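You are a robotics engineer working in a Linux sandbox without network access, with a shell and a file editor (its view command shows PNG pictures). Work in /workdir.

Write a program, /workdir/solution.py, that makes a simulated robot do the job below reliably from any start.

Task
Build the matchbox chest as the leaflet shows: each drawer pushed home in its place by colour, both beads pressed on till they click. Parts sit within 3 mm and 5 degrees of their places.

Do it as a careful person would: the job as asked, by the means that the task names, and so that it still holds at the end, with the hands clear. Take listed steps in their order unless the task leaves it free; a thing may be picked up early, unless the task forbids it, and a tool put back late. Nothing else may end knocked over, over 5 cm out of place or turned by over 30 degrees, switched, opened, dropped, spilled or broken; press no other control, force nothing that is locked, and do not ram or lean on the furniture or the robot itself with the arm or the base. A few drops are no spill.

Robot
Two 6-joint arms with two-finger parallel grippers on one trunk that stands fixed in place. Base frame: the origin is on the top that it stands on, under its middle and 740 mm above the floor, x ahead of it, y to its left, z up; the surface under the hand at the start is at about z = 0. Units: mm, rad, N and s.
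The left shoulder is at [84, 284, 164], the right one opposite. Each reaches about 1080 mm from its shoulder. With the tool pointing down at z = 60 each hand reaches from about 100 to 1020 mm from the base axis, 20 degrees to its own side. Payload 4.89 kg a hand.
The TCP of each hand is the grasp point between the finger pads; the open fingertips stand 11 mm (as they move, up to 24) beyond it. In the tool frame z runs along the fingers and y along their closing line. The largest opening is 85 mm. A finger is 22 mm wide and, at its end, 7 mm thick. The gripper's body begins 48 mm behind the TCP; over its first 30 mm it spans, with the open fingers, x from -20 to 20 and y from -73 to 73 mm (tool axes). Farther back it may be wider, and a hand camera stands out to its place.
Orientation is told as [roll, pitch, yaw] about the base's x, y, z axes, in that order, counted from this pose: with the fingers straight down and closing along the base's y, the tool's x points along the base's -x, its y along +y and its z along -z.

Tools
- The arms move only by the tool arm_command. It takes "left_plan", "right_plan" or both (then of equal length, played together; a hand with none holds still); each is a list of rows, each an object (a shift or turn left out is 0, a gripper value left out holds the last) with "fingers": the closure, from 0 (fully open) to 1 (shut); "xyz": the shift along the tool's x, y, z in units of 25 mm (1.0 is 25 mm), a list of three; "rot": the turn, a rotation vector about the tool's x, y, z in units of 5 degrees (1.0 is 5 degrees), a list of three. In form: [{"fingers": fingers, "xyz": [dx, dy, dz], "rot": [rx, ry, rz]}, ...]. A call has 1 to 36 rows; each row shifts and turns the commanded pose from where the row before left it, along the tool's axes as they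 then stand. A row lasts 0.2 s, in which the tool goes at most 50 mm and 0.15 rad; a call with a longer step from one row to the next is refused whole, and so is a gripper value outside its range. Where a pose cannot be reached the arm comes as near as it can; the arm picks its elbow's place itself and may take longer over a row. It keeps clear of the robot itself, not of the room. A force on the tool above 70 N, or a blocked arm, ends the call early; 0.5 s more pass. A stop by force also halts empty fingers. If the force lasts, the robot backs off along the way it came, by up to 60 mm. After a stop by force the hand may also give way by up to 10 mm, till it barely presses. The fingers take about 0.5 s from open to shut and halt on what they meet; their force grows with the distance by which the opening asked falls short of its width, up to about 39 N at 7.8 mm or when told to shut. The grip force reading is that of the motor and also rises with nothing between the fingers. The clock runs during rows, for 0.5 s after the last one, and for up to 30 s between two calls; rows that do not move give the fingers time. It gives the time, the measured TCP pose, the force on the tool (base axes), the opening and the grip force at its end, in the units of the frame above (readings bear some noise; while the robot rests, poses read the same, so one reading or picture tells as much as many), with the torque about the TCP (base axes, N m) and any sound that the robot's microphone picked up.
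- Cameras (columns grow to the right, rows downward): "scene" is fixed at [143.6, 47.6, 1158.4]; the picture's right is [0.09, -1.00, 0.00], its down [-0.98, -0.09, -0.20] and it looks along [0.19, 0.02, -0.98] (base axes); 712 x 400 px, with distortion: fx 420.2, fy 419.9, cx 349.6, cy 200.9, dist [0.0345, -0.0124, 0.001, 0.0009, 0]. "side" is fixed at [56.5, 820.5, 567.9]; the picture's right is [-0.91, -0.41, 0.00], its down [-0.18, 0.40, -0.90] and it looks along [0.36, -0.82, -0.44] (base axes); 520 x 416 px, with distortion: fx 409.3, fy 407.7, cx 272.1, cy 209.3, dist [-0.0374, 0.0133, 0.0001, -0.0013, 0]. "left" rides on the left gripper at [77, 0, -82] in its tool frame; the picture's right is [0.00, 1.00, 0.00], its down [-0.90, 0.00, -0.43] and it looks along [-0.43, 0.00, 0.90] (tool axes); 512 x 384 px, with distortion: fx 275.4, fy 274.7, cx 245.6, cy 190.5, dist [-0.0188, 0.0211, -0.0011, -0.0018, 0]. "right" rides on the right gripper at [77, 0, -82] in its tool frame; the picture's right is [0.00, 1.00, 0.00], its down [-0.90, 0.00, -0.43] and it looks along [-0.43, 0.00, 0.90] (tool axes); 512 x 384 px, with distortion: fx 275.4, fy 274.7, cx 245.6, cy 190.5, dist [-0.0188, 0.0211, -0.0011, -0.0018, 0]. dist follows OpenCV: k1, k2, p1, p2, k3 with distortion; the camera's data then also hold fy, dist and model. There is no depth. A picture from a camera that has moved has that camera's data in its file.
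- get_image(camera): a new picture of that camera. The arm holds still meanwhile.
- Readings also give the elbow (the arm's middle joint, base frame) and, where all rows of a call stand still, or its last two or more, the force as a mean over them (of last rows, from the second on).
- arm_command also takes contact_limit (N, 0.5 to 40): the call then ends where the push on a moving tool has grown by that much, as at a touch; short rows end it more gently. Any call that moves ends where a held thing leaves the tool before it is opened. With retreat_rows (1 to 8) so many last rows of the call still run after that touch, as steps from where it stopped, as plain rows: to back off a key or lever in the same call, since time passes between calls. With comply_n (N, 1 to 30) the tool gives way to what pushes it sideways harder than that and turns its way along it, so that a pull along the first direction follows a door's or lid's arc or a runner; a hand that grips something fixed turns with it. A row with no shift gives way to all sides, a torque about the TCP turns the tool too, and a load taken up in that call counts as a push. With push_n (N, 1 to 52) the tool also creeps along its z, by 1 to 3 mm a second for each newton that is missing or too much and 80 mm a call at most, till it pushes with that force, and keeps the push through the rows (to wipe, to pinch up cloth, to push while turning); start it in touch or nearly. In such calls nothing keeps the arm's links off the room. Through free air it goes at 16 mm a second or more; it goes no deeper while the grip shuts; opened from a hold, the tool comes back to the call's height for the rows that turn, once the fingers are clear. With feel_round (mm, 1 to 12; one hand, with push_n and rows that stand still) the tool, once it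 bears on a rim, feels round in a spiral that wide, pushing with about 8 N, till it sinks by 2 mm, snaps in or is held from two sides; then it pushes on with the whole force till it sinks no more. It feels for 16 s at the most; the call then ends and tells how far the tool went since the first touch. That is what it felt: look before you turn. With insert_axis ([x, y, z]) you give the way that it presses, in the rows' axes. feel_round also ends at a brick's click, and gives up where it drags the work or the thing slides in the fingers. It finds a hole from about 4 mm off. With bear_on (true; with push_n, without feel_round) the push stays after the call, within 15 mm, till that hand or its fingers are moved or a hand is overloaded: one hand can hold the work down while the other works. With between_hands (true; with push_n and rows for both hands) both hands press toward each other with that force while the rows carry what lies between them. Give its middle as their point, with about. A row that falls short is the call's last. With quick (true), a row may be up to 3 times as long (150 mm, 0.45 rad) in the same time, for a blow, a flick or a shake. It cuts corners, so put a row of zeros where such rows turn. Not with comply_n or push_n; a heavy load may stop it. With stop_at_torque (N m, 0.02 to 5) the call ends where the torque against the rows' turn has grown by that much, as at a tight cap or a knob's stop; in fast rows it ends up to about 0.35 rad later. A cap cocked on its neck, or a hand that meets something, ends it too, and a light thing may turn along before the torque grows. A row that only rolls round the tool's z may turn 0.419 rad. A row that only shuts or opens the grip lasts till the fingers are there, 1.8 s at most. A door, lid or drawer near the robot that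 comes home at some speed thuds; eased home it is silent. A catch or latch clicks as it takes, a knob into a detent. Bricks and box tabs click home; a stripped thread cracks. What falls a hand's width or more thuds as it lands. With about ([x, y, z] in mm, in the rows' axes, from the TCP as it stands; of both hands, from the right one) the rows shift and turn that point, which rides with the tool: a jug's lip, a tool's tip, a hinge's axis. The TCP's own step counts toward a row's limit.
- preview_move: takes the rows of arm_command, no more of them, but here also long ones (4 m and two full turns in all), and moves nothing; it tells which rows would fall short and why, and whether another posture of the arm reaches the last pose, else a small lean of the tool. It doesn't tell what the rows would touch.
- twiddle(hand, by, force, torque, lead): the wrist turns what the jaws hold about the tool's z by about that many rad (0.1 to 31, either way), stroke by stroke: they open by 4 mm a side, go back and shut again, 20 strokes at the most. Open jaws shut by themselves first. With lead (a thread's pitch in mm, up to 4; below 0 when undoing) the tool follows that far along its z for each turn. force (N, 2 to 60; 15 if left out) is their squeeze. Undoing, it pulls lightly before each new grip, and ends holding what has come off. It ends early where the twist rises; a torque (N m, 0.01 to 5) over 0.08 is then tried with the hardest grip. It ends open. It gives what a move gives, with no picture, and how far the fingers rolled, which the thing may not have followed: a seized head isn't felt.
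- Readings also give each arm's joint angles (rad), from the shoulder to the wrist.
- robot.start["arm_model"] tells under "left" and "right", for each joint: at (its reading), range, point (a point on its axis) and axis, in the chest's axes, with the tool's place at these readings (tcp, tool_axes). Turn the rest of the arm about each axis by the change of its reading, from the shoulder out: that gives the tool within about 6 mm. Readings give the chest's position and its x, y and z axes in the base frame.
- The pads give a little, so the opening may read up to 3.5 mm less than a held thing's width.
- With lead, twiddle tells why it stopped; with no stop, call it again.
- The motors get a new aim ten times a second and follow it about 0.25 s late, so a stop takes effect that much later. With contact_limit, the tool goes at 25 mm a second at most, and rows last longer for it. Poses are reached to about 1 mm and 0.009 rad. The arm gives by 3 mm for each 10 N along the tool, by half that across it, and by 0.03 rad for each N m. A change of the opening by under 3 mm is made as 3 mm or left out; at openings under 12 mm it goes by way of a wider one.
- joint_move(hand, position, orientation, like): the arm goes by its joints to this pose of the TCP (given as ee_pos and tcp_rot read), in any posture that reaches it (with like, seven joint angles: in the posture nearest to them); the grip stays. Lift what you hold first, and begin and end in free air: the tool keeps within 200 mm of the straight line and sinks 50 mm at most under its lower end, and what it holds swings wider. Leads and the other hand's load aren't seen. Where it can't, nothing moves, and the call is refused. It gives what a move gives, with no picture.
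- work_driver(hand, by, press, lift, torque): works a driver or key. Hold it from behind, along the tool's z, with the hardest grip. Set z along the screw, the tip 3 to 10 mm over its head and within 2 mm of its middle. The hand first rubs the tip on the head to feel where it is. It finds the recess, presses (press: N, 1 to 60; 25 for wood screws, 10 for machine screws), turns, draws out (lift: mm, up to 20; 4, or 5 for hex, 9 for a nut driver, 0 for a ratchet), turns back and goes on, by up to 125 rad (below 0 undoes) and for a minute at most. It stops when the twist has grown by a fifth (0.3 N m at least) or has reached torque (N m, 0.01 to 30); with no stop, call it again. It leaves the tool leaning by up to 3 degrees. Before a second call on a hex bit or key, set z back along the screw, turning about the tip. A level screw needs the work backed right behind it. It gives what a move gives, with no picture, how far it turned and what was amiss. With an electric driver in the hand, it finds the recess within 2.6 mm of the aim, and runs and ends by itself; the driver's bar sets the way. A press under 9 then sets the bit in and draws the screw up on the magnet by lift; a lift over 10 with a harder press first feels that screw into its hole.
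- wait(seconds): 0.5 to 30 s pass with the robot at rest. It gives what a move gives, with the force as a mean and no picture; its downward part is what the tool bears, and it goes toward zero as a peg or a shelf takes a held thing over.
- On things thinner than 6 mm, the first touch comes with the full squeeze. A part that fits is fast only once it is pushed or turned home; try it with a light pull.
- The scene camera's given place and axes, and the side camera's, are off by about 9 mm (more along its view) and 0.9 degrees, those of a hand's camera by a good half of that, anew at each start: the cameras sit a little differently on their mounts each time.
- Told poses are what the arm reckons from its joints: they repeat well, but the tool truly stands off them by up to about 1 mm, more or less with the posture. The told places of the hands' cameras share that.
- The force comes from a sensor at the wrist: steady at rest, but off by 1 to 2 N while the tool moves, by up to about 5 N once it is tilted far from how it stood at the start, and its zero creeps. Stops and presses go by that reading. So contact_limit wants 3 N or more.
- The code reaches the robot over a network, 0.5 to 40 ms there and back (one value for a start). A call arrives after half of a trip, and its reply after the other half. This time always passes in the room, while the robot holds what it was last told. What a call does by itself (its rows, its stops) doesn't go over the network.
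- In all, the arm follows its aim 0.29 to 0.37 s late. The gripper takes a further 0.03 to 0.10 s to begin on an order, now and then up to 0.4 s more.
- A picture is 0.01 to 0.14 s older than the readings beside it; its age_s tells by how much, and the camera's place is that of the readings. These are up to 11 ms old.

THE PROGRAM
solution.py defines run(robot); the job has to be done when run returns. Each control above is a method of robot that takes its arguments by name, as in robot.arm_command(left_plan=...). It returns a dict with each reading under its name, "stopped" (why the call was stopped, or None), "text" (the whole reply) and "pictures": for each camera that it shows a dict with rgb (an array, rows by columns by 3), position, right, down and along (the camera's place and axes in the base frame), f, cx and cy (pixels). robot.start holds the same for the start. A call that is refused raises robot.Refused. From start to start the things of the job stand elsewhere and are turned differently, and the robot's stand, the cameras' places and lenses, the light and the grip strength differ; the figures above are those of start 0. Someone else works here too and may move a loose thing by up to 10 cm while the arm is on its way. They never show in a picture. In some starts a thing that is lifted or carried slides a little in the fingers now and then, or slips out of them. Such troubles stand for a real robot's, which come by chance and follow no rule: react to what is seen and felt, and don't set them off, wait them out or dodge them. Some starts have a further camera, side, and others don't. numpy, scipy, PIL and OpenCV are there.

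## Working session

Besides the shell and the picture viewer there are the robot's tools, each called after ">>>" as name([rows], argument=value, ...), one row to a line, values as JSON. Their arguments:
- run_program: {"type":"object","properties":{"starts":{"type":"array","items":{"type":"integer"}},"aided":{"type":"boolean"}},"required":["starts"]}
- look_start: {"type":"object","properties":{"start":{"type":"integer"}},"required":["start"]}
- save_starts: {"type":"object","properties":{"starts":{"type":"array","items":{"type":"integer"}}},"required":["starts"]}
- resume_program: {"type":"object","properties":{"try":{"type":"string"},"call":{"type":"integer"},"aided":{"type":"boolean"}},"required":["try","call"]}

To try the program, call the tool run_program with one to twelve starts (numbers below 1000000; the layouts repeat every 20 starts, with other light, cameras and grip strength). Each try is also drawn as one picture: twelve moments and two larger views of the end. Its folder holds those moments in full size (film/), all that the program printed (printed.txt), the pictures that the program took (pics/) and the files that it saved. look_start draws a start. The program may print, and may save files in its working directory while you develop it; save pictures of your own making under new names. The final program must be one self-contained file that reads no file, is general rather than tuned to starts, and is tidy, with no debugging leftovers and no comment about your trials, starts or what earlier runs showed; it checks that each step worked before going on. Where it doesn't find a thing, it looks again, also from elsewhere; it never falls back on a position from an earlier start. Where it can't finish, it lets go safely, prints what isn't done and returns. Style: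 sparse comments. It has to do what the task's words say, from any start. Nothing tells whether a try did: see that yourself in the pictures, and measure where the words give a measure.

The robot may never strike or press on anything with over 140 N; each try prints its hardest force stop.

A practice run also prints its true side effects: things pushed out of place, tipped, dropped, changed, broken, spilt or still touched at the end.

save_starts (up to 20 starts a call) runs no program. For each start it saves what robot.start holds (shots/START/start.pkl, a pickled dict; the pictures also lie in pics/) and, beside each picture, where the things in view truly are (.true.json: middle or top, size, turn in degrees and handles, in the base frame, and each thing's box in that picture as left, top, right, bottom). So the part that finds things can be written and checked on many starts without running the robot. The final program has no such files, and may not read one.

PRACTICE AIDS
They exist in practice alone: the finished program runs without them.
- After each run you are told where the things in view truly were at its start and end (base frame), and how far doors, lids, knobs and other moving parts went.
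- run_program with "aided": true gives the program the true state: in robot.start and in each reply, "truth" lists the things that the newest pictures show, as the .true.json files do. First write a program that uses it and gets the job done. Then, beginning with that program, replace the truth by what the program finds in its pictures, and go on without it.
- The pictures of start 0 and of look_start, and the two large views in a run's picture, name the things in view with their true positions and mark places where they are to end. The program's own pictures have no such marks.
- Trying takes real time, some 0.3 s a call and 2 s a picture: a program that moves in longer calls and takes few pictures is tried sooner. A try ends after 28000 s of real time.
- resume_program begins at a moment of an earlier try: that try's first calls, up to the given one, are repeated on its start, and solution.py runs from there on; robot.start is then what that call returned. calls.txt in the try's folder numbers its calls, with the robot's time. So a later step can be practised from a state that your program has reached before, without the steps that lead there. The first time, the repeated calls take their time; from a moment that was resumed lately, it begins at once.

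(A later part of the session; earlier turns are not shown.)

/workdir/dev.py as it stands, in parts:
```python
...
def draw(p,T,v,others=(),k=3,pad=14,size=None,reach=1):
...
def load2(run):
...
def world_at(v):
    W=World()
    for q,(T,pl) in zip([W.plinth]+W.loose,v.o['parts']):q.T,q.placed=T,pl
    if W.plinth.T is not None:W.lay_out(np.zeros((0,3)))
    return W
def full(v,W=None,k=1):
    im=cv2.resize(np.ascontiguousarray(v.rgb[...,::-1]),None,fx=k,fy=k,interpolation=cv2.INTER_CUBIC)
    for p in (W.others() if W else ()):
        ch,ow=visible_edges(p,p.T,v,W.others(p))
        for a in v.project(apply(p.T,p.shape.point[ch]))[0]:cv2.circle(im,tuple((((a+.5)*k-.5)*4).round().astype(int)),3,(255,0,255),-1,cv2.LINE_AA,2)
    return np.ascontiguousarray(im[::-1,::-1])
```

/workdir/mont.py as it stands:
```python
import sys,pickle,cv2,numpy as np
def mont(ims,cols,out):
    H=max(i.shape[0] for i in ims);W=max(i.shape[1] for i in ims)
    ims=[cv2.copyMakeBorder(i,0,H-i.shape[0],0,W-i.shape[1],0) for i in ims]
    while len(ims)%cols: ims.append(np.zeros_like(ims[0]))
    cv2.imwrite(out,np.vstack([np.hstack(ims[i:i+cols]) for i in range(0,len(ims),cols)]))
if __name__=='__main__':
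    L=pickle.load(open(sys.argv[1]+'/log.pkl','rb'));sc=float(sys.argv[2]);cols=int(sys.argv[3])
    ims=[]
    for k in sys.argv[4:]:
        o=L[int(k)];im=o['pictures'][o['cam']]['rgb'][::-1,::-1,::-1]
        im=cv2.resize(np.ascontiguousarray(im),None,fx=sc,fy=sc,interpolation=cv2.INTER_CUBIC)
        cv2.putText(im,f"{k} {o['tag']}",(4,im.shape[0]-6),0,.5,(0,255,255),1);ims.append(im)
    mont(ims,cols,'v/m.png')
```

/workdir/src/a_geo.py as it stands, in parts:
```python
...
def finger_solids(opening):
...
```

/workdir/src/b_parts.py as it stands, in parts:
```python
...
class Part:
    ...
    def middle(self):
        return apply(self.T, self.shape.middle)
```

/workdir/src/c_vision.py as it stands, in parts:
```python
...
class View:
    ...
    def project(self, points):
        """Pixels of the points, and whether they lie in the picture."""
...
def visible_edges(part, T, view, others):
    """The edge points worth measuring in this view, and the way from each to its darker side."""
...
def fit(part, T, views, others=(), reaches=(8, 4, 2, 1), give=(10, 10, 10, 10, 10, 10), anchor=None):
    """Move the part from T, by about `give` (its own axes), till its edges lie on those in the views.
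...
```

```bash
cd /workdir; cat $(ls -d runs/* | tail -1)/dbg.txt | grep -v ' best \| found ' | cut -c1-200
```

```text
[40 44s p12] cal right [ 0.2  0.1 -7. ] 955
[78 84s p24] cal left [-2.5 -2.6 -3.3] 1536
[78 84s p24] ===== 0 storey 1
[84 104s p26] examined storey [240.5 101.5  25.6] y-75 t0 0.98 2
[86 104s p26] plan left cost 0.0 72 [-75.   0.  -0.] [-90.  -0.  -0.]
[95 113s p29] refit plinth [ 0.75  0.27 -0.36] -0.13 0.63
[98 117s p30] hover storey [0.05 0.09 0.37] [0.38 0.13] 0.92
[101 122s p30] down [ 0.44 -0.09 -0.49] [ 0.  -0.8  0.8]
[108 130s p31] in hand storey [ 0.26  0.08 -0.18] [-0.26  0.    0.05] 0.87
[110 133s p31] settle 0 [0.1 0.3 0.8] 0.17
[111 140s p31] insert storey (0, 0) left 0.88 short 0 [ 0.28 -0.43  0.88] [ 0.6 -0.7  2.5]
[123 150s p34] refit plinth [-0.08  0.03  0.18] -0.21 0.5
[123 150s p34] refit storey [-0.15 -0.56  0.34] -0.06 0.84
[123 150s p34] verify storey [ 0.07 -0.64  0.13] 0.5 0.85
[123 150s p34] ===== 1 storey 2
[129 162s p36] examined storey [376.6  74.5  25.5] y-90 t0 0.94 2
[131 162s p36] plan left cost 0.0 72 [-90.   0.  -0.] [-90.   0.  -0.]
[134 166s p37] hover storey [-0.05  0.27  0.42] [0.5  0.09] 0.96
[137 171s p37] down [ 0.04  0.13 -0.1 ] [-0.3 -0.8  1.2]
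[144 179s p38] in hand storey [-0.12 -0.24 -0.44] [-0.07 -0.01  0.05] 0.84
[146 182s p38] settle 0 [-0.2 -0.4 -0.3] 0.35
[147 187s p38] insert storey (0, 0) left 0.15 short 0 [-0.25  0.16  0.16] [ 0.1 -0.9  1.8]
[159 197s p41] refit plinth [-0.79 -0.14  1.64] -0.14 0.43
[159 197s p41] refit storey [0. 0. 0.] -0.06 0.0
[159 197s p41] refit storey [-0.19  0.23  0.02] 0.02 0.67
[159 197s p41] verify storey [ 0.72  0.43 -1.61] 0.7 0.69
[159 197s p41] ===== 2 storey 3
[165 206s p43] examined storey [483.3  48.6  25.7] y107 t1 0.99 2
[167 206s p43] plan left cost 0.0 72 [107.  -0.  -0.] [-90.   0.  -0.]
[170 209s p44] hover storey [ 0.09 -0.1   0.25] [0.28 0.13] 0.91
[173 214s p44] down [-0.02 -0.37 -0.38] [-0.1 -0.8  1.2]
[180 226s p45] in hand storey [ 0.12 -1.09 -0.6 ] [-0.43 -0.02 -0.02] 0.84
[182 229s p45] settle 0 [ 0.4 -0.2  0.8] 0.22
[183 233s p45] insert storey (0, 0) left -0.87 short 0 [-0.03  0.43 -0.87] [ 0.1 -1.   0.7]
[195 243s p48] refit plinth [ 0.13 -0.08 -0.12] -0.13 0.3
[195 243s p48] refit storey [0. 0. 0.] -0.06 0.0
[195 243s p48] refit storey [-1.3   0.74 -0.08] -0.04 0.18
[195 243s p48] refit storey [-0.22  0.6  -1.44] -0.21 0.71
[195 243s p48] verify storey [ 0.04  0.58 -1.49] 1.0 0.74
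[195 243s p48] ===== 3 top
[201 255s p50] examined top [462.3 227.7  16.4] y-23 t0 1.0 2
[203 255s p50] plan left cost 0.0 73 [-23.   0.  -0.] [-90.   0.  -0.]
[206 259s p51] hover top [0.15 0.06 0.35] [0.39 0.11] 0.95
[209 264s p51] down [-0.73  0.71 -0.41] [-0.5 -0.8  0.9]
[216 274s p52] in hand top [ 0.05  0.28 -0.46] [-0.37 -0.04 -0.04] 0.84
[218 276s p52] settle 0 [ 0.1  0.4 -0.4] 0.1
[219 279s p52] insert top (0, 0) left -1.67 short 0 [-0.44  0.23 -1.66] [-0.4 -0.6  0.3]
[231 289s p55] refit plinth [-0.25  0.19  0.22] -0.27 0.56
[231 289s p55] refit storey [0. 0. 0.] -0.06 0.0
[231 289s p55] refit storey [0. 0. 0.] 0.02 0.0
[231 289s p55] refit storey [0. 0. 0.] -0.21 0.0
[231 289s p55] refit top [-0.3  -0.12 -1.62] -0.12 0.8
[231 289s p55] verify top [-0.11 -0.22 -1.87] 0.7 0.81
[231 289s p55] ===== 4 bead
[243 312s p59] examined bead [254.4 -15.6  20.7] y-90 t0 0.84 4
[245 312s p59] plan left cost 0.0 30 [ 0. -0. -0.] [-0. -0. -0.]
[254 322s p62] refit plinth [ 0.21  0.13 -0.02] -0.11 0.81
[254 322s p62] refit storey [0. 0. 0.] -0.06 0.0
[254 322s p62] refit storey [0. 0. 0.] 0.02 0.0
[254 322s p62] refit storey [0. 0. 0.] -0.21 0.0
[254 322s p62] refit top [-0.06  0.07  0.21] -0.15 0.8
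[257 325s p63] hover bead [-0.05  0.18 -0.08] [0.2 0. ] 0.9
[260 330s p63] down [-0.03  0.01  0.29] [ 0.  -0.6  0.8]
[267 338s p64] in hand bead [0. 0. 0.] [-0.  0. -0.] 0.0
[269 340s p64] settle 0 [-0.1 -0.1 -0.1] 0.27
[270 342s p64] insert bead (0, 0) left 1.06 short 2 [ 0.18 -0.49  1.06] [-0.5 -1.1  1.1]
[277 351s p64] touch -0.48305474334043197 [-0.5 -1.2  2.1]
[278 353s p64] HEARD heard: snap
[278 353s p64] press 25 -2.1830547433404206 [-3.7  3.  24.2] 3.1, 512.0] / left joints allow a turn about the tool's z of: [3.665, -2.269] / chest position: [-0.1, 0.1, 164.1] / chest axes: [[1.0, 0.0
[289 362s p67] refit plinth [ 0.06 -0.35  0.09] -0.0 0.73
[289 362s p67] refit storey [0. 0. 0.] -0.06 0.0
[289 362s p67] refit storey [0. 0. 0.] 0.02 0.0
[289 362s p67] refit storey [0. 0. 0.] -0.21 0.0
[289 362s p67] refit top [ 0.48 -0.51 -0.15] -0.33 0.83
[289 362s p67] verify bead [ 0.79  0.03 -1.42] 0.5 0.91
[289 362s p67] ===== 5 bead
[303 393s p71] examined bead [194.8 -88.2   7.8] y-90 t0 0.86 4
[305 393s p71] plan right cost 0.0 30 [60. -0. -0.] [-0. -0.  0.]
[314 403s p74] refit plinth [-0.64 -0.51 -0.9 ] 0.03 0.75
[314 403s p74] refit storey [0. 0. 0.] -0.06 0.0
[314 403s p74] refit storey [0. 0. 0.] 0.02 0.0
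[314 403s p74] refit storey [0. 0. 0.] -0.21 0.0
[314 403s p74] refit top [-0.86 -0.03 -0.83] -0.35 0.79
[317 407s p75] hover bead [ 0.18 -0.11 -0.12] [0.24 0.  ] 0.8
[320 412s p75] down [0.05 0.37 0.79] [-0.3 -0.2  0.2]
[327 421s p76] in hand bead [ 0. -0.  0.] [-0.  0.  0.] 0.0
[329 424s p76] settle 0 [ 0.4 -0.1 -0.2] 0.35
[330 426s p76] insert bead (0, 0) left 0.92 short 2 [0.22 0.15 0.92] [ 0.3  0.1 -0.2]
[337 434s p76] touch -0.11871522798750789 [-0.3 -0.8  0.9]
[338 436s p76] HEARD heard: snap
[338 436s p76] press 25 -1.9187152279875193 [-3.4 -2.  23.4] .2, 584.9] / right joints allow a turn about the tool's z of: [2.618, -3.316] / chest position: [-0.1, 0.1, 164.1] / chest axes: [[1.0, 0.0
[349 445s p79] refit plinth [ 0.21 -0.72 -0.52] -0.07 0.78
[349 445s p79] refit storey [0. 0. 0.] -0.06 0.0
[349 445s p79] refit storey [0. 0. 0.] 0.02 0.0
[349 445s p79] refit storey [0. 0. 0.] -0.21 0.0
[349 445s p79] refit top [ 0.38 -0.21 -0.09] 0.0 0.82
[349 445s p79] verify bead [ 0.53  0.93 -0.6 ] 0.5 0.91
[349 445s p79] ===== 6 crest
[357 459s p81] examined crest [284.3 224.7  32.7] y-90 t0 0.62 2
[359 459s p81] plan left cost 0.0 19.2 [-90.   0.   0.] [-90.   0.  -0.]
[368 468s p84] refit plinth [2.28 0.73 0.11] 0.01 0.62
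[368 468s p84] refit storey [0. 0. 0.] -0.06 0.0
[368 468s p84] refit storey [0. 0. 0.] 0.02 0.0
[368 468s p84] refit storey [0. 0. 0.] -0.21 0.0
[368 468s p84] refit top [ 0.56 -0.11  1.08] 0.09 0.82
[371 472s p85] hover crest [ 0.05 -0.36  0.09] [0.37 0.1 ] 0.39
[374 477s p85] down [-0.48 -0.6   0.21] [-0.4 -0.5  0.8]
[381 486s p86] in hand crest [0.09 0.13 0.23] [ 0.08 -0.03 -0.04] 0.54
[383 489s p86] settle 0 [-0.4  0.4  0.3] 0.24
[384 490s p86] insert crest (0, 0) left -0.34 short 0 [-0.31  0.6  -0.34] [ 0.1 -0.1  2. ]
[396 501s p89] refit plinth [-0.01  0.45  0.19] 0.12 0.61
[396 501s p89] refit storey [0. 0. 0.] -0.06 0.0
[396 501s p89] refit storey [0. 0. 0.] 0.02 0.0
[396 501s p89] refit storey [0. 0. 0.] -0.21 0.0
[396 501s p89] refit top [-0.22  0.59  0.08] 0.1 0.83
[396 501s p89] verify crest [-0.05 -0.13  0.17] 0.4 0.56
[396 501s p89] ===== 7 blue drawer
[404 517s p91] examined blue drawer [ 325.9 -283.7   21.5] y-146 t1 0.86 2
[406 517s p91] plan right cost 0.0 60.4 [-56.  19.  -0.] [-0. 20. -0.]
[415 528s p94] refit plinth [-1.53  0.   -1.71] 0.27 0.47
[415 528s p94] refit storey [ 0.13 -0.17 -0.88] 0.26 0.45
[415 528s p94] refit storey [-0.57 -0.53 -1.02] 0.15 0.61
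[415 528s p94] refit storey [-0.05 -0.66 -1.41] 0.14 0.61
[415 528s p94] refit top [-0.29  0.1  -1.26] 0.05 0.7
[418 531s p95] hover blue drawer [ 0.13 -0.33  0.15] [0.38 0.2 ] 0.72
[421 536s p95] down [-0.04 -0.22 -0.53] [ 0.  -0.3  0.3]
[428 545s p96] in hand blue drawer [-0.83 -0.28 -0.21] [-0.01  0.12 -0.05] 0.62
[430 548s p96] settle 0 [ 0.3 -0.   0. ] 0.06
[431 551s p96] insert blue drawer (0, 0) left 21.81 short 22 [-21.81  -0.31   0.58] [-0.2 -1.2 -0.5]
[438 560s p96] pushed [0.73 0.46 0.38] [-0.3 -0.7 -0.7]
[439 562s p96] False pushed [1.23 0.46 0.18] [-1.2 -1.  -0.4]
[440 563s p96] False pushed [1.73 0.36 0.08] [-3.  -1.7 -0.3]
[441 564s p96] False pushed [1.73 0.36 0.08] [-4.3 -1.3 -0.1]
[442 566s p96] False pushed [2.03 0.46 0.18] [-6.7 -1.5  0.8]
[453 576s p99] refit plinth [ 0.55  0.06 -0.32] 0.1 0.53
[453 576s p99] refit storey [ 0.87  0.11 -0.13] -0.07 0.56
[453 576s p99] refit storey [ 0.82  0.15 -0.31] 0.14 0.63
[453 576s p99] refit storey [ 0.92  0.16 -0.12] 0.1 0.63
[453 576s p99] refit top [ 1.11  0.16 -0.03] 0.14 0.71
[453 576s p99] verify blue drawer [-0.46  0.17  1.22] 0.4 0.46
[453 576s p99] ===== 8 green drawer
[459 586s p101] examined green drawer [ 313.5 -362.    21.4] y-90 t0 0.86 2
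[460 586s p101] reach right [ 277. -362.  200.    0.   20.   -0.] (row 11: the arm would meet the robot's body; short by 52.0 mm and 0.0
[461 586s p101] reach right [ 287. -362.  200.    0.   10.   -0.] (row 12: the arm would meet the robot's body; short by 36.0 mm and 0.0
[462 586s p101] reach right [ 277. -362.  200.    0.   20.   -0.] (row 11: the arm would meet the robot's body; short by 52.0 mm and 0.0
[463 586s p101] reach right [ 276. -362.  200.    0.   20.   -0.] (row 11: the arm would meet the robot's body; short by 51.0 mm and 0.0
[465 586s p101] plan right cost 2.0 60.4 [ 0. -0. -0.] [-0. -0. -0.]
[468 594s p102] hover green drawer [ 0.15 -0.37 -0.14] [0.43 0.07] 0.76
[471 599s p102] down [-0.37 -0.22  0.26] [ 0.1  0.2 -0.2]
[478 607s p103] in hand green drawer [-0.38 -0.12  0.23] [ 0.06  0.39 -0.  ] 0.49
[480 610s p103] settle 0 [ 0.1 -0.2  0. ] 0.18
[481 612s p103] insert green drawer (0, 0) left 29.65 short 30 [-29.65  -0.13   0.85] [-0.6 -0.3 -0.3]
[488 623s p103] pushed [-0.49  0.06 -0.44] [-0.5 -0.8 -0.1]
[489 624s p103] False pushed [ 0.91  0.36 -0.54] [-1.5 -1.4 -0.3]
[490 625s p103] False pushed [ 1.11  0.26 -0.54] [-3.1 -1.6  0.2]
[491 627s p103] False pushed [ 1.31  0.26 -0.64] [-6.3 -1.6  0.7]
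[492 628s p103] False pushed [ 1.51  0.26 -0.64] [-9.7 -1.8  1.4]
[503 639s p106] refit plinth [-2.22 -0.08 -0.04] 0.13 0.65
[503 639s p106] refit storey [-0.27 -0.09  0.1 ] 0.07 0.68
[503 639s p106] refit storey [-0.13 -0.08  0.03] 0.13 0.57
[503 639s p106] refit storey [-0.26 -0.07 -0.22] 0.06 0.56
[503 639s p106] refit top [-0.64 -0.05  0.04] 0.02 0.72
[503 639s p106] verify green drawer [ 0.05 -0.36  0.09] 0.2 0.18
[503 639s p106] ===== 9 red drawer
[509 649s p108] examined red drawer [ 389.9 -463.    21.8] y-170 t0 0.91 2
[511 649s p108] plan right cost 0.0 60.4 [-80.  20.  -0.] [ 0. 20. -0.]
[514 656s p109] hover red drawer [-0.11 -0.09 -0.21] [0.25 0.12] 0.76
[517 661s p109] down [ 0.32 -0.04 -0.41] [-0.4  1.   0.3]
[524 671s p110] in hand red drawer [-0.15  0.01  0.2 ] [-0.06  0.03  0.07] 0.71
[526 673s p110] settle 0 [0.1 0.1 0.2] 0.19
[527 675s p110] insert red drawer (0, 0) left 52.32 short 22 [-52.31  -0.26   1.03] [-0.1 -1.3  0.5]
[536 686s p110] settle 3 [ 0.3 -0.5 -0. ] 0.42
[537 689s p110] insert red drawer (1, 0) left 21.65 short 22 [-21.64  -0.36   1.61] [-0.2 -0.3  0. ]
[544 699s p110] pushed [-0.69  0.42 -0.26] [ 0.  -0.6  0. ]
[545 700s p110] False pushed [ 0.81  0.32 -0.36] [-0.3 -1.1 -0.1]
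[546 702s p110] False pushed [ 1.61  0.52 -0.46] [-0.4 -0.5 -0.1]
[547 703s p110] False pushed [ 2.21 -0.28 -0.36] [-2.4  0.5  0.1]
[548 704s p110] False pushed [ 3.01 -0.08 -0.36] [-3.5 -0.6  0.4]
[559 714s p113] refit plinth [ 0.29  0.5  -0.09] 1.61 0.39
[559 714s p113] refit storey [0.41 0.23 0.33] 0.13 0.66
[559 714s p113] refit storey [ 0.62 -0.05  0.49] 0.14 0.65
[559 714s p113] refit storey [ 0.58 -0.07  0.17] 0.06 0.64
[559 714s p113] refit top [ 0.71 -0.08  0.11] 0.16 0.75
[559 714s p113] verify red drawer [-0.15  0.24  1.37] 0.2 0.52
[559 714s p113] ===== 10 blue drawer
[565 725s p115] examined blue drawer [ 463.3 -279.1   21.5] y-56 t1 0.91 2
[567 725s p115] plan right cost 0.0 60.4 [34. 19. -0.] [ 0. 20. -0.]
[570 732s p116] hover blue drawer [ 0.31 -0.1  -0.18] [0.37 0.29] 0.75
[573 737s p116] down [ 0.22 -0.6   0.57] [ 0.2 -1.2 -0.3]
[580 746s p117] in hand blue drawer [-0.22 -0.68  0.52] [ 0.01 -0.4  -0.11] 0.71
[582 749s p117] settle 0 [-0.1  0.3  0.2] 0.35
[583 752s p117] insert blue drawer (0, 0) left 22.39 short 22 [-22.39   0.39   0.61] [-0.5 -1.3  0. ]
[590 762s p117] pushed [-0.52  0.09 -0.74] [-0.3 -0.6  0.3]
[591 763s p117] False pushed [ 0.48  0.19 -0.64] [-0.3 -0.9  0.2]
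[592 764s p117] False pushed [ 1.28  0.19 -0.84] [-2.2 -0.6  0.2]
[593 766s p117] False pushed [ 1.68  0.29 -0.44] [-3.7 -0.8  1.1]
[594 767s p117] False pushed [ 2.78  0.59 -0.34] [-3.6 -0.7  0.9]
[605 777s p120] refit plinth [ 0.23 -0.18 -0.2 ] 1.67 0.37
[605 777s p120] refit storey [-0.11 -0.07  0.18] 0.38 0.65
[605 777s p120] refit storey [-0.17  0.01 -0.84] 0.18 0.91
[605 777s p120] refit storey [-0.77 -0.01 -0.17] 0.2 0.64
[605 777s p120] refit top [-1.12  0.   -0.15] 0.28 0.74
[605 777s p120] verify blue drawer [-0.19 -0.1   1.76] 0.4 0.59
[605 777s p120] ===== 11 green drawer
[611 788s p122] examined green drawer [ 438.6 -362.2   21.4] y-90 t1 0.86 2
[613 788s p122] plan right cost 0.0 60.4 [ 0. 19. -0.] [ 0. 20. -0.]
[616 795s p123] hover green drawer [-0.01 -0.04 -0.16] [0.17 0.1 ] 0.7
[619 800s p123] down [-0.17 -0.07 -0.29] [ 0.2 -0.6  0.3]
[626 809s p124] in hand green drawer [ 0.07 -0.46  0.6 ] [-0.   -0.7  -0.02] 0.78
[628 812s p124] settle 0 [-0.2  0.1  0.6] 0.14
[629 815s p124] insert green drawer (0, 0) left 20.07 short 20 [-2.006e+01 -1.000e-02  1.540e+00] [-1.4 -0.8  2.7]
[636 824s p124] pushed [ 0.61 -0.01 -0.61] [-0.2 -0.9 -0.2]
[637 826s p124] False pushed [ 1.61  0.39 -0.51] [-0.5 -0.2 -0.2]
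[638 827s p124] False pushed [ 2.21  0.29 -0.81] [-1.4 -0.8 -0.7]
[639 828s p124] False pushed [ 3.01  0.39 -0.51] [-1.9 -0.6 -0.2]
[640 830s p124] False pushed [ 4.31 -0.41 -0.41] [-1.7 -0.2 -0.4]
[651 839s p127] refit plinth [-0.13  0.46  0.05] 1.55 0.39
[651 839s p127] refit storey [-0.12  0.04  0.82] 0.08 0.71
[651 839s p127] refit storey [-0.03  0.24  0.2 ] 0.21 0.84
[651 839s p127] refit storey [0.64 0.25 0.23] 0.14 0.73
[651 839s p127] refit top [0.82 0.3  0.  ] -0.03 0.74
[651 839s p127] verify green drawer [-0.38  0.06  1.32] 0.1 0.44
[651 839s p127] ===== 12 red drawer
[655 845s p128] reach right [ 276. -451.  122.   60.   12.   -4.] (row 6: the arm would meet the robot's body; short by 1.0 mm and 0.192
[656 845s p128] reach right [ 276. -451.  122.   60.   12.   -4.] (row 7: the arm would meet the robot's body; short by 1.0 mm and 0.209
[657 845s p128] reach right [ 276. -451.  122.   60.   12.   -4.] (row 10: the arm would meet the robot's body; short by 24.0 mm and 0.2
[658 845s p128] reach right [ 276. -451.  122.   60.   12.   -4.] (row 11: the arm would meet the robot's body; short by 25.0 mm and 0.2
[659 845s p128] reach right [ 276. -451.  122. -300.   12.   -4.] (row 8: joint 6 at its end (1 is at the shoulder); short by 2.0 mm and
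[660 845s p128] reach right [ 276. -451.  122. -300.   12.   -4.] (row 9: joint 6 at its end (1 is at the shoulder); short by 2.0 mm and
[661 845s p128] reach right [ 276. -451.  122. -300.   12.   -4.] (row 5: joint 6 at its end (1 is at the shoulder); short by 6.0 mm and
[662 845s p128] reach right [ 276. -451.  122. -300.   12.   -4.] (row 6: joint 6 at its end (1 is at the shoulder); short by 6.0 mm and
[663 845s p128] reach right [ 296. -471.  120.   30.    9.   13.] (row 5: the arm would meet the robot's body; short by 2.0 mm and 0.262
[664 845s p128] reach right [ 296. -471.  120.   30.    9.   13.] (row 6: the arm would meet the robot's body; short by 2.0 mm and 0.367
[667 851s p129] examined red drawer [ 286.  -447.9   21.7] y144 t0 0.9 2
[668 851s p129] reach right [ 308. -418.  200. -126.   20.    0.] (row 3: the arm would meet the robot's body; short by 10.0 mm and 0.27
[669 851s p129] reach right [ 301. -427.  200. -126.   10.    0.] (row 3: the arm would meet the robot's body; short by 4.0 mm and 0.105
[670 851s p129] reach right [ 308. -418.  200. -126.   20.    0.] (row 3: the arm would meet the robot's body; short by 10.0 mm and 0.27
[671 851s p129] reach right [ 308. -417.  200. -126.   20.    0.] (row 3: the arm would meet the robot's body; short by 10.0 mm and 0.27
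[672 851s p129] reach right [ 295. -436.  200. -126.   -0.    0.] (row 11: the arm would meet the robot's body; short by 8.0 mm and 0.0 
[673 851s p129] reach right [ 314. -410.  200. -126.   30.    0.] (row 2: the arm would meet the robot's body; short by 4.0 mm and 0.105
[674 851s p129] reach right [ 301. -427.  200. -126.   10.    0.] (row 3: the arm would meet the robot's body; short by 4.0 mm and 0.105
[675 851s p129] reach right [ 302. -426.  200. -126.   10.    0.] (row 3: the arm would meet the robot's body; short by 4.0 mm and 0.105
[676 851s p129] reach right [ 308. -417.  200. -126.   20.    0.] (row 3: the arm would meet the robot's body; short by 10.0 mm and 0.27
[677 851s p129] reach right [ 295. -436.  200. -126.   -0.    0.] (row 11: the arm would meet the robot's body; short by 5.0 mm and 0.0 
[678 851s p129] reach right [ 295. -436.  200. -126.   -0.    0.] (row 11: the arm would meet the robot's body; short by 8.0 mm and 0.0 
[679 851s p129] reach right [ 314. -410.  200. -126.   30.    0.] (row 2: the arm would meet the robot's body; short by 4.0 mm and 0.105
[680 851s p129] reach right [ 308. -418.  200. -126.   20.    0.] (row 3: the arm would meet the robot's body; short by 10.0 mm and 0.27
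[681 851s p129] reach right [ 301. -427.  200. -126.   10.    0.] (row 3: the arm would meet the robot's body; short by 4.0 mm and 0.105
[682 851s p129] reach right [ 308. -418.  200. -126.   20.    0.] (row 3: the arm would meet the robot's body; short by 10.0 mm and 0.27
[683 851s p129] reach right [ 308. -417.  200. -126.   20.    0.] (row 3: the arm would meet the robot's body; short by 10.0 mm and 0.27
[684 851s p129] reach right [ 295. -436.  200. -126.   -0.    0.] (row 11: the arm would meet the robot's body; short by 8.0 mm and 0.0 
[685 851s p129] reach right [ 301. -427.  200. -126.   10.    0.] (row 3: the arm would meet the robot's body; short by 4.0 mm and 0.105
[686 851s p129] reach right [ 302. -426.  200. -126.   10.    0.] (row 3: the arm would meet the robot's body; short by 4.0 mm and 0.105
[687 851s p129] reach right [ 308. -417.  200. -126.   20.    0.] (row 3: the arm would meet the robot's body; short by 10.0 mm and 0.27
[688 851s p129] reach right [ 295. -436.  200. -126.   -0.    0.] (row 11: the arm would meet the robot's body; short by 5.0 mm and 0.0 
[689 851s p129] reach right [ 295. -436.  200. -126.   -0.    0.] (row 11: the arm would meet the robot's body; short by 8.0 mm and 0.0 
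[690 851s p129] reach right [ 314. -409.  200. -126.   30.    0.] (row 2: the arm would meet the robot's body; short by 4.0 mm and 0.105
[691 851s p129] reach right [ 302. -426.  200. -126.   10.    0.] (row 3: the arm would meet the robot's body; short by 4.0 mm and 0.105
[692 851s p129] reach right [ 295. -436.  200. -126.   -0.    0.] (row 11: the arm would meet the robot's body; short by 5.0 mm and 0.0 
[693 851s p129] reach right [ 314. -409.  200. -126.   30.    0.] (row 2: the arm would meet the robot's body; short by 4.0 mm and 0.105
[694 851s p129] reach right [ 283. -453.  200. -126.   -0.    0.] (row 11: the arm would meet the robot's body; short by 20.0 mm and 0.0
[695 851s p129] reach right [ 282. -453.  200. -126.   -0.    0.] (row 11: the arm would meet the robot's body; short by 14.0 mm and 0.0
[696 851s p129] reach right [ 283. -453.  200. -126.   -0.    0.] (row 11: the arm would meet the robot's body; short by 20.0 mm and 0.0
[697 851s p129] reach right [ 275. -462.  200. -126.   -0.    0.] (row 5: the arm would meet the robot's body; short by 9.0 mm and 0.314
[698 851s p129] reach right [ 283. -453.  200.   54.    0.   -0.] (row 5: the arm would meet the robot's body; short by 20.0 mm and 0.0 
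[699 851s p129] reach right [ 290. -443.  200. -126.   -0.    0.] (row 11: the arm would meet the robot's body; short by 14.0 mm and 0.0
[700 851s p129] reach right [ 320. -402.  200. -126.   40.    0.] (row 2: the arm would meet the robot's body; short by 7.0 mm and 0.192
[701 851s p129] reach right [ 273. -465.  200. -126.  -15.    0.] (row 8: the arm would meet the robot's body; short by 7.0 mm and 0.244
[702 851s p129] reach right [ 292. -440.  200. -126.   15.    0.] (row 3: the arm would meet the robot's body; short by 8.0 mm and 0.262
[703 851s p129] reach right [ 286. -448.  200.  -36.    0.    0.] (row 8: the arm would meet the robot's body; short by 48.0 mm and 0.0 
[704 851s p129] reach right [ 282. -453.  200. -126.   -0.    0.] (row 11: the arm would meet the robot's body; short by 14.0 mm and 0.0
[705 851s p129] reach right [ 275. -462.  200. -126.   -0.    0.] (row 5: the arm would meet the robot's body; short by 9.0 mm and 0.314
[709 856s p129] plan left cost 0.0 60.4 [-126.   20.    0.] [ 0. 20. -0.]
[718 866s p132] refit plinth [ 0.24 -0.51  0.68] 1.46 0.3
[718 866s p132] refit storey [ 0.36 -0.12  0.4 ] 0.15 0.63
[718 866s p132] refit storey [ 0.4  -0.27  0.66] 0.04 0.83
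[718 866s p132] refit storey [ 0.42 -0.26  0.55] 0.11 0.76
[718 866s p132] refit top [ 0.15 -0.41  0.95] -0.05 0.7
[721 871s p133] hover red drawer [ 0.22 -0.67  0.53] [0.88 0.32] 0.75
[724 876s p133] down [-0.17 -0.46  0.44] [ 1.2 -1.5  1. ]
[731 887s p134] in hand red drawer [-0.19  0.24  0.48] [-0.05 -0.14 -0.13] 0.7
[737 895s p134] settle 2 [0.4 0.4 0.2] 0.36
[738 896s p134] insert red drawer (0, 0) left 52.61 short 22 [-52.6   -0.64   1.82] [ 0.4 -0.9 -0.1]
[745 906s p134] settle 2 [-0.1  0.4  0.5] 0.12
[746 909s p134] insert red drawer (1, 0) left 22.61 short 22 [-22.61   0.28   1.92] [ 0.8 -1.1  0.3]
[753 919s p134] pushed [ 0.52 -0.21 -0.37] [ 0.4 -1.1  0.2]
[754 920s p134] False pushed [ 1.22 -0.21 -0.37] [-1.  -1.2  0.4]
[755 921s p134] False pushed [ 2.22 -0.21 -0.37] [-1.4 -1.1  0.5]
[756 923s p134] False pushed [3.12 0.19 0.23] [-1.2 -0.7  0.9]
[757 924s p134] False pushed [ 4.12 -0.01 -0.87] [-0.8 -0.8  0.6]
[768 933s p137] refit plinth [-0.15 -0.14  0.22] 1.67 0.36
[768 933s p137] refit storey [-0.31 -0.2   0.66] 0.15 0.64
[768 933s p137] refit storey [-0.25 -0.09  0.43] 0.18 0.81
[768 933s p137] refit storey [-0.31 -0.28  0.17] 0.18 0.82
[768 933s p137] refit top [-0.2  -0.23 -0.05] 0.18 0.67
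[768 933s p137] verify red drawer [-0.48 -0.09  1.82] 0.2 0.58
[770 939s p137] cpu 39
```

```bash
cd /workdir && cat > t13.py <<'E'
from dev import *
V,c=load2('015')
mont([full(V[i],None,1) for i in (134,135,136,133,63,85)],3,'v/m.png')
E
python3 t13.py
```

```text
(no output)
```

View /workdir/v/m.png

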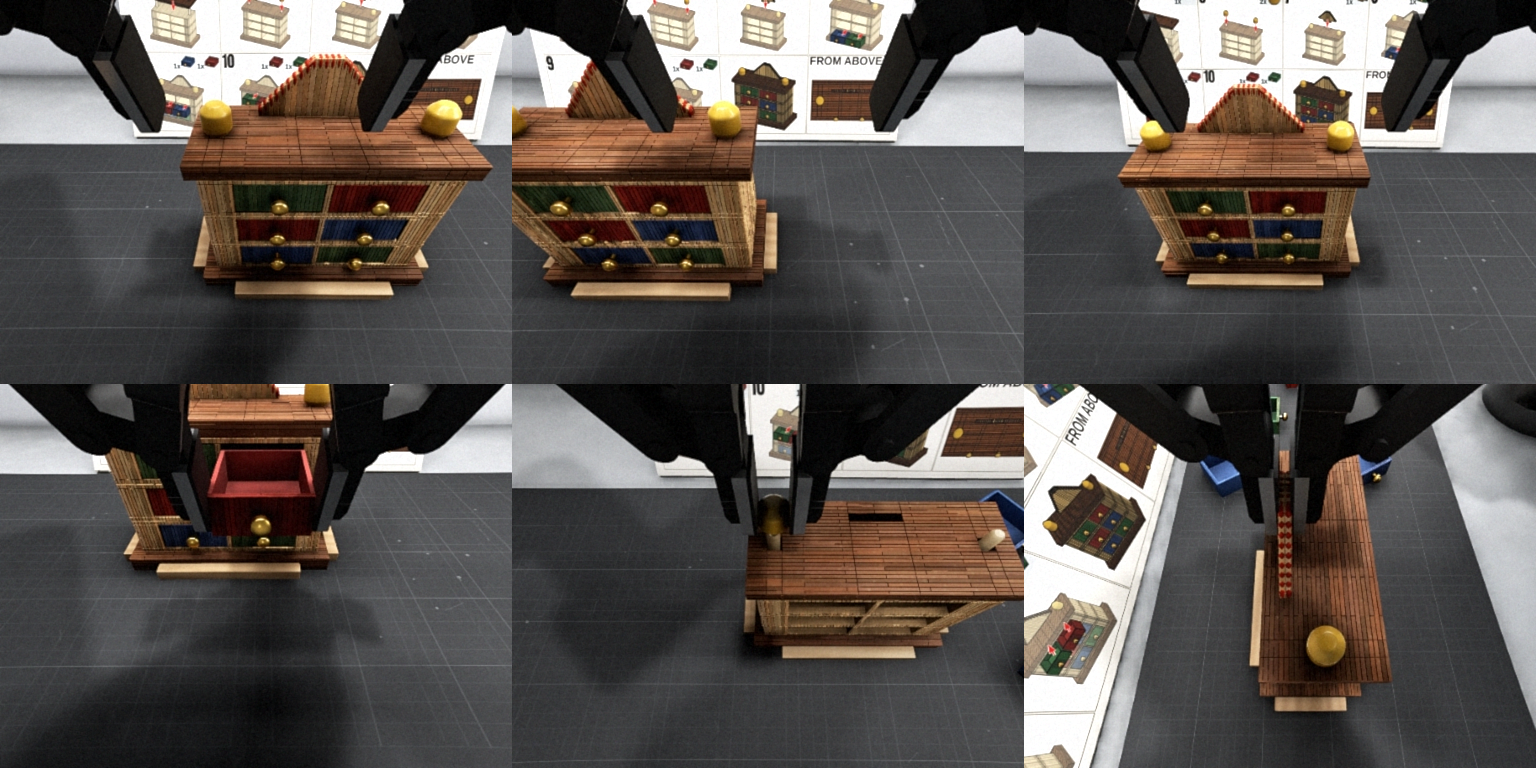

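```bash
cd /workdir && cat > t13.py <<'E'
from dev import *
V,c=load2('015')
ims=[]
for i in (63,75,85,95,123,30):
    v=V[i];W=world_at(v);p=W.loose[v.o['held']]
    v.fingers=finger_solids(int(round(v.o['opening']+2.5)))
    print(v.o['opening'],len(visible_edges(p,p.T,v,())[0]),fit(p,p.T,[v],(),(5,2,1,1),(1.5,1.5,1.5,1,1,1))[1])
    im=draw(p,p.T,v,(),size=400,pad=25);ims.append(np.clip(im*1.6,0,255).astype(np.uint8))
mont(ims,3,'v/m.png')
v=V[63];W=world_at(v);p=W.loose[v.o['held']];px=v.project(p.middle[None])[0][0].astype(int)
print(cv2.cvtColor((v.rgb/v.camera.cast).astype(np.float32),cv2.COLOR_RGB2HSV)[px[1]-24:px[1]+25:4,px[0]].round(2))
print([t for t in V[100].o['truth'] if 'drawer' in t['name']][0])
E
python3 t13.py
```

```text
15.1 25 0.19505392540204536
15.6 25 0.293816785737494
5.3 52 0.4447037528482192
46.1 162 0.5679137098887542
46.1 162 0.7405497176716227
58.0 101 0.8465680952270087
[[3.5710e+01 4.5000e-01 1.0173e+02]
 [3.9170e+01 7.8000e-01 9.8710e+01]
 [4.0410e+01 8.9000e-01 9.5680e+01]
 [3.7220e+01 8.7000e-01 9.2660e+01]
 [4.1490e+01 8.1000e-01 8.2590e+01]
 [3.9700e+01 8.4000e-01 5.0360e+01]
 [3.7220e+01 8.0000e-01 4.0290e+01]
 [4.1070e+01 8.8000e-01 3.3240e+01]
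 [4.1670e+01 8.0000e-01 2.5180e+01]
 [4.0660e+01 5.2000e-01 3.7270e+01]
 [3.9620e+01 4.9000e-01 5.0360e+01]
 [1.8760e+01 8.0000e-02 6.5470e+01]
 [3.2295e+02 4.0000e-02 5.5400e+01]]
{'name': 'matchbox drawer', 'centre': [464.0, -279.0, 22.0], 'size': [46.0, 64.0, 20.0], 'yaw': -56.0, 'tilt': 0, 'foot_top_z': [12.0, 32.0]}
```

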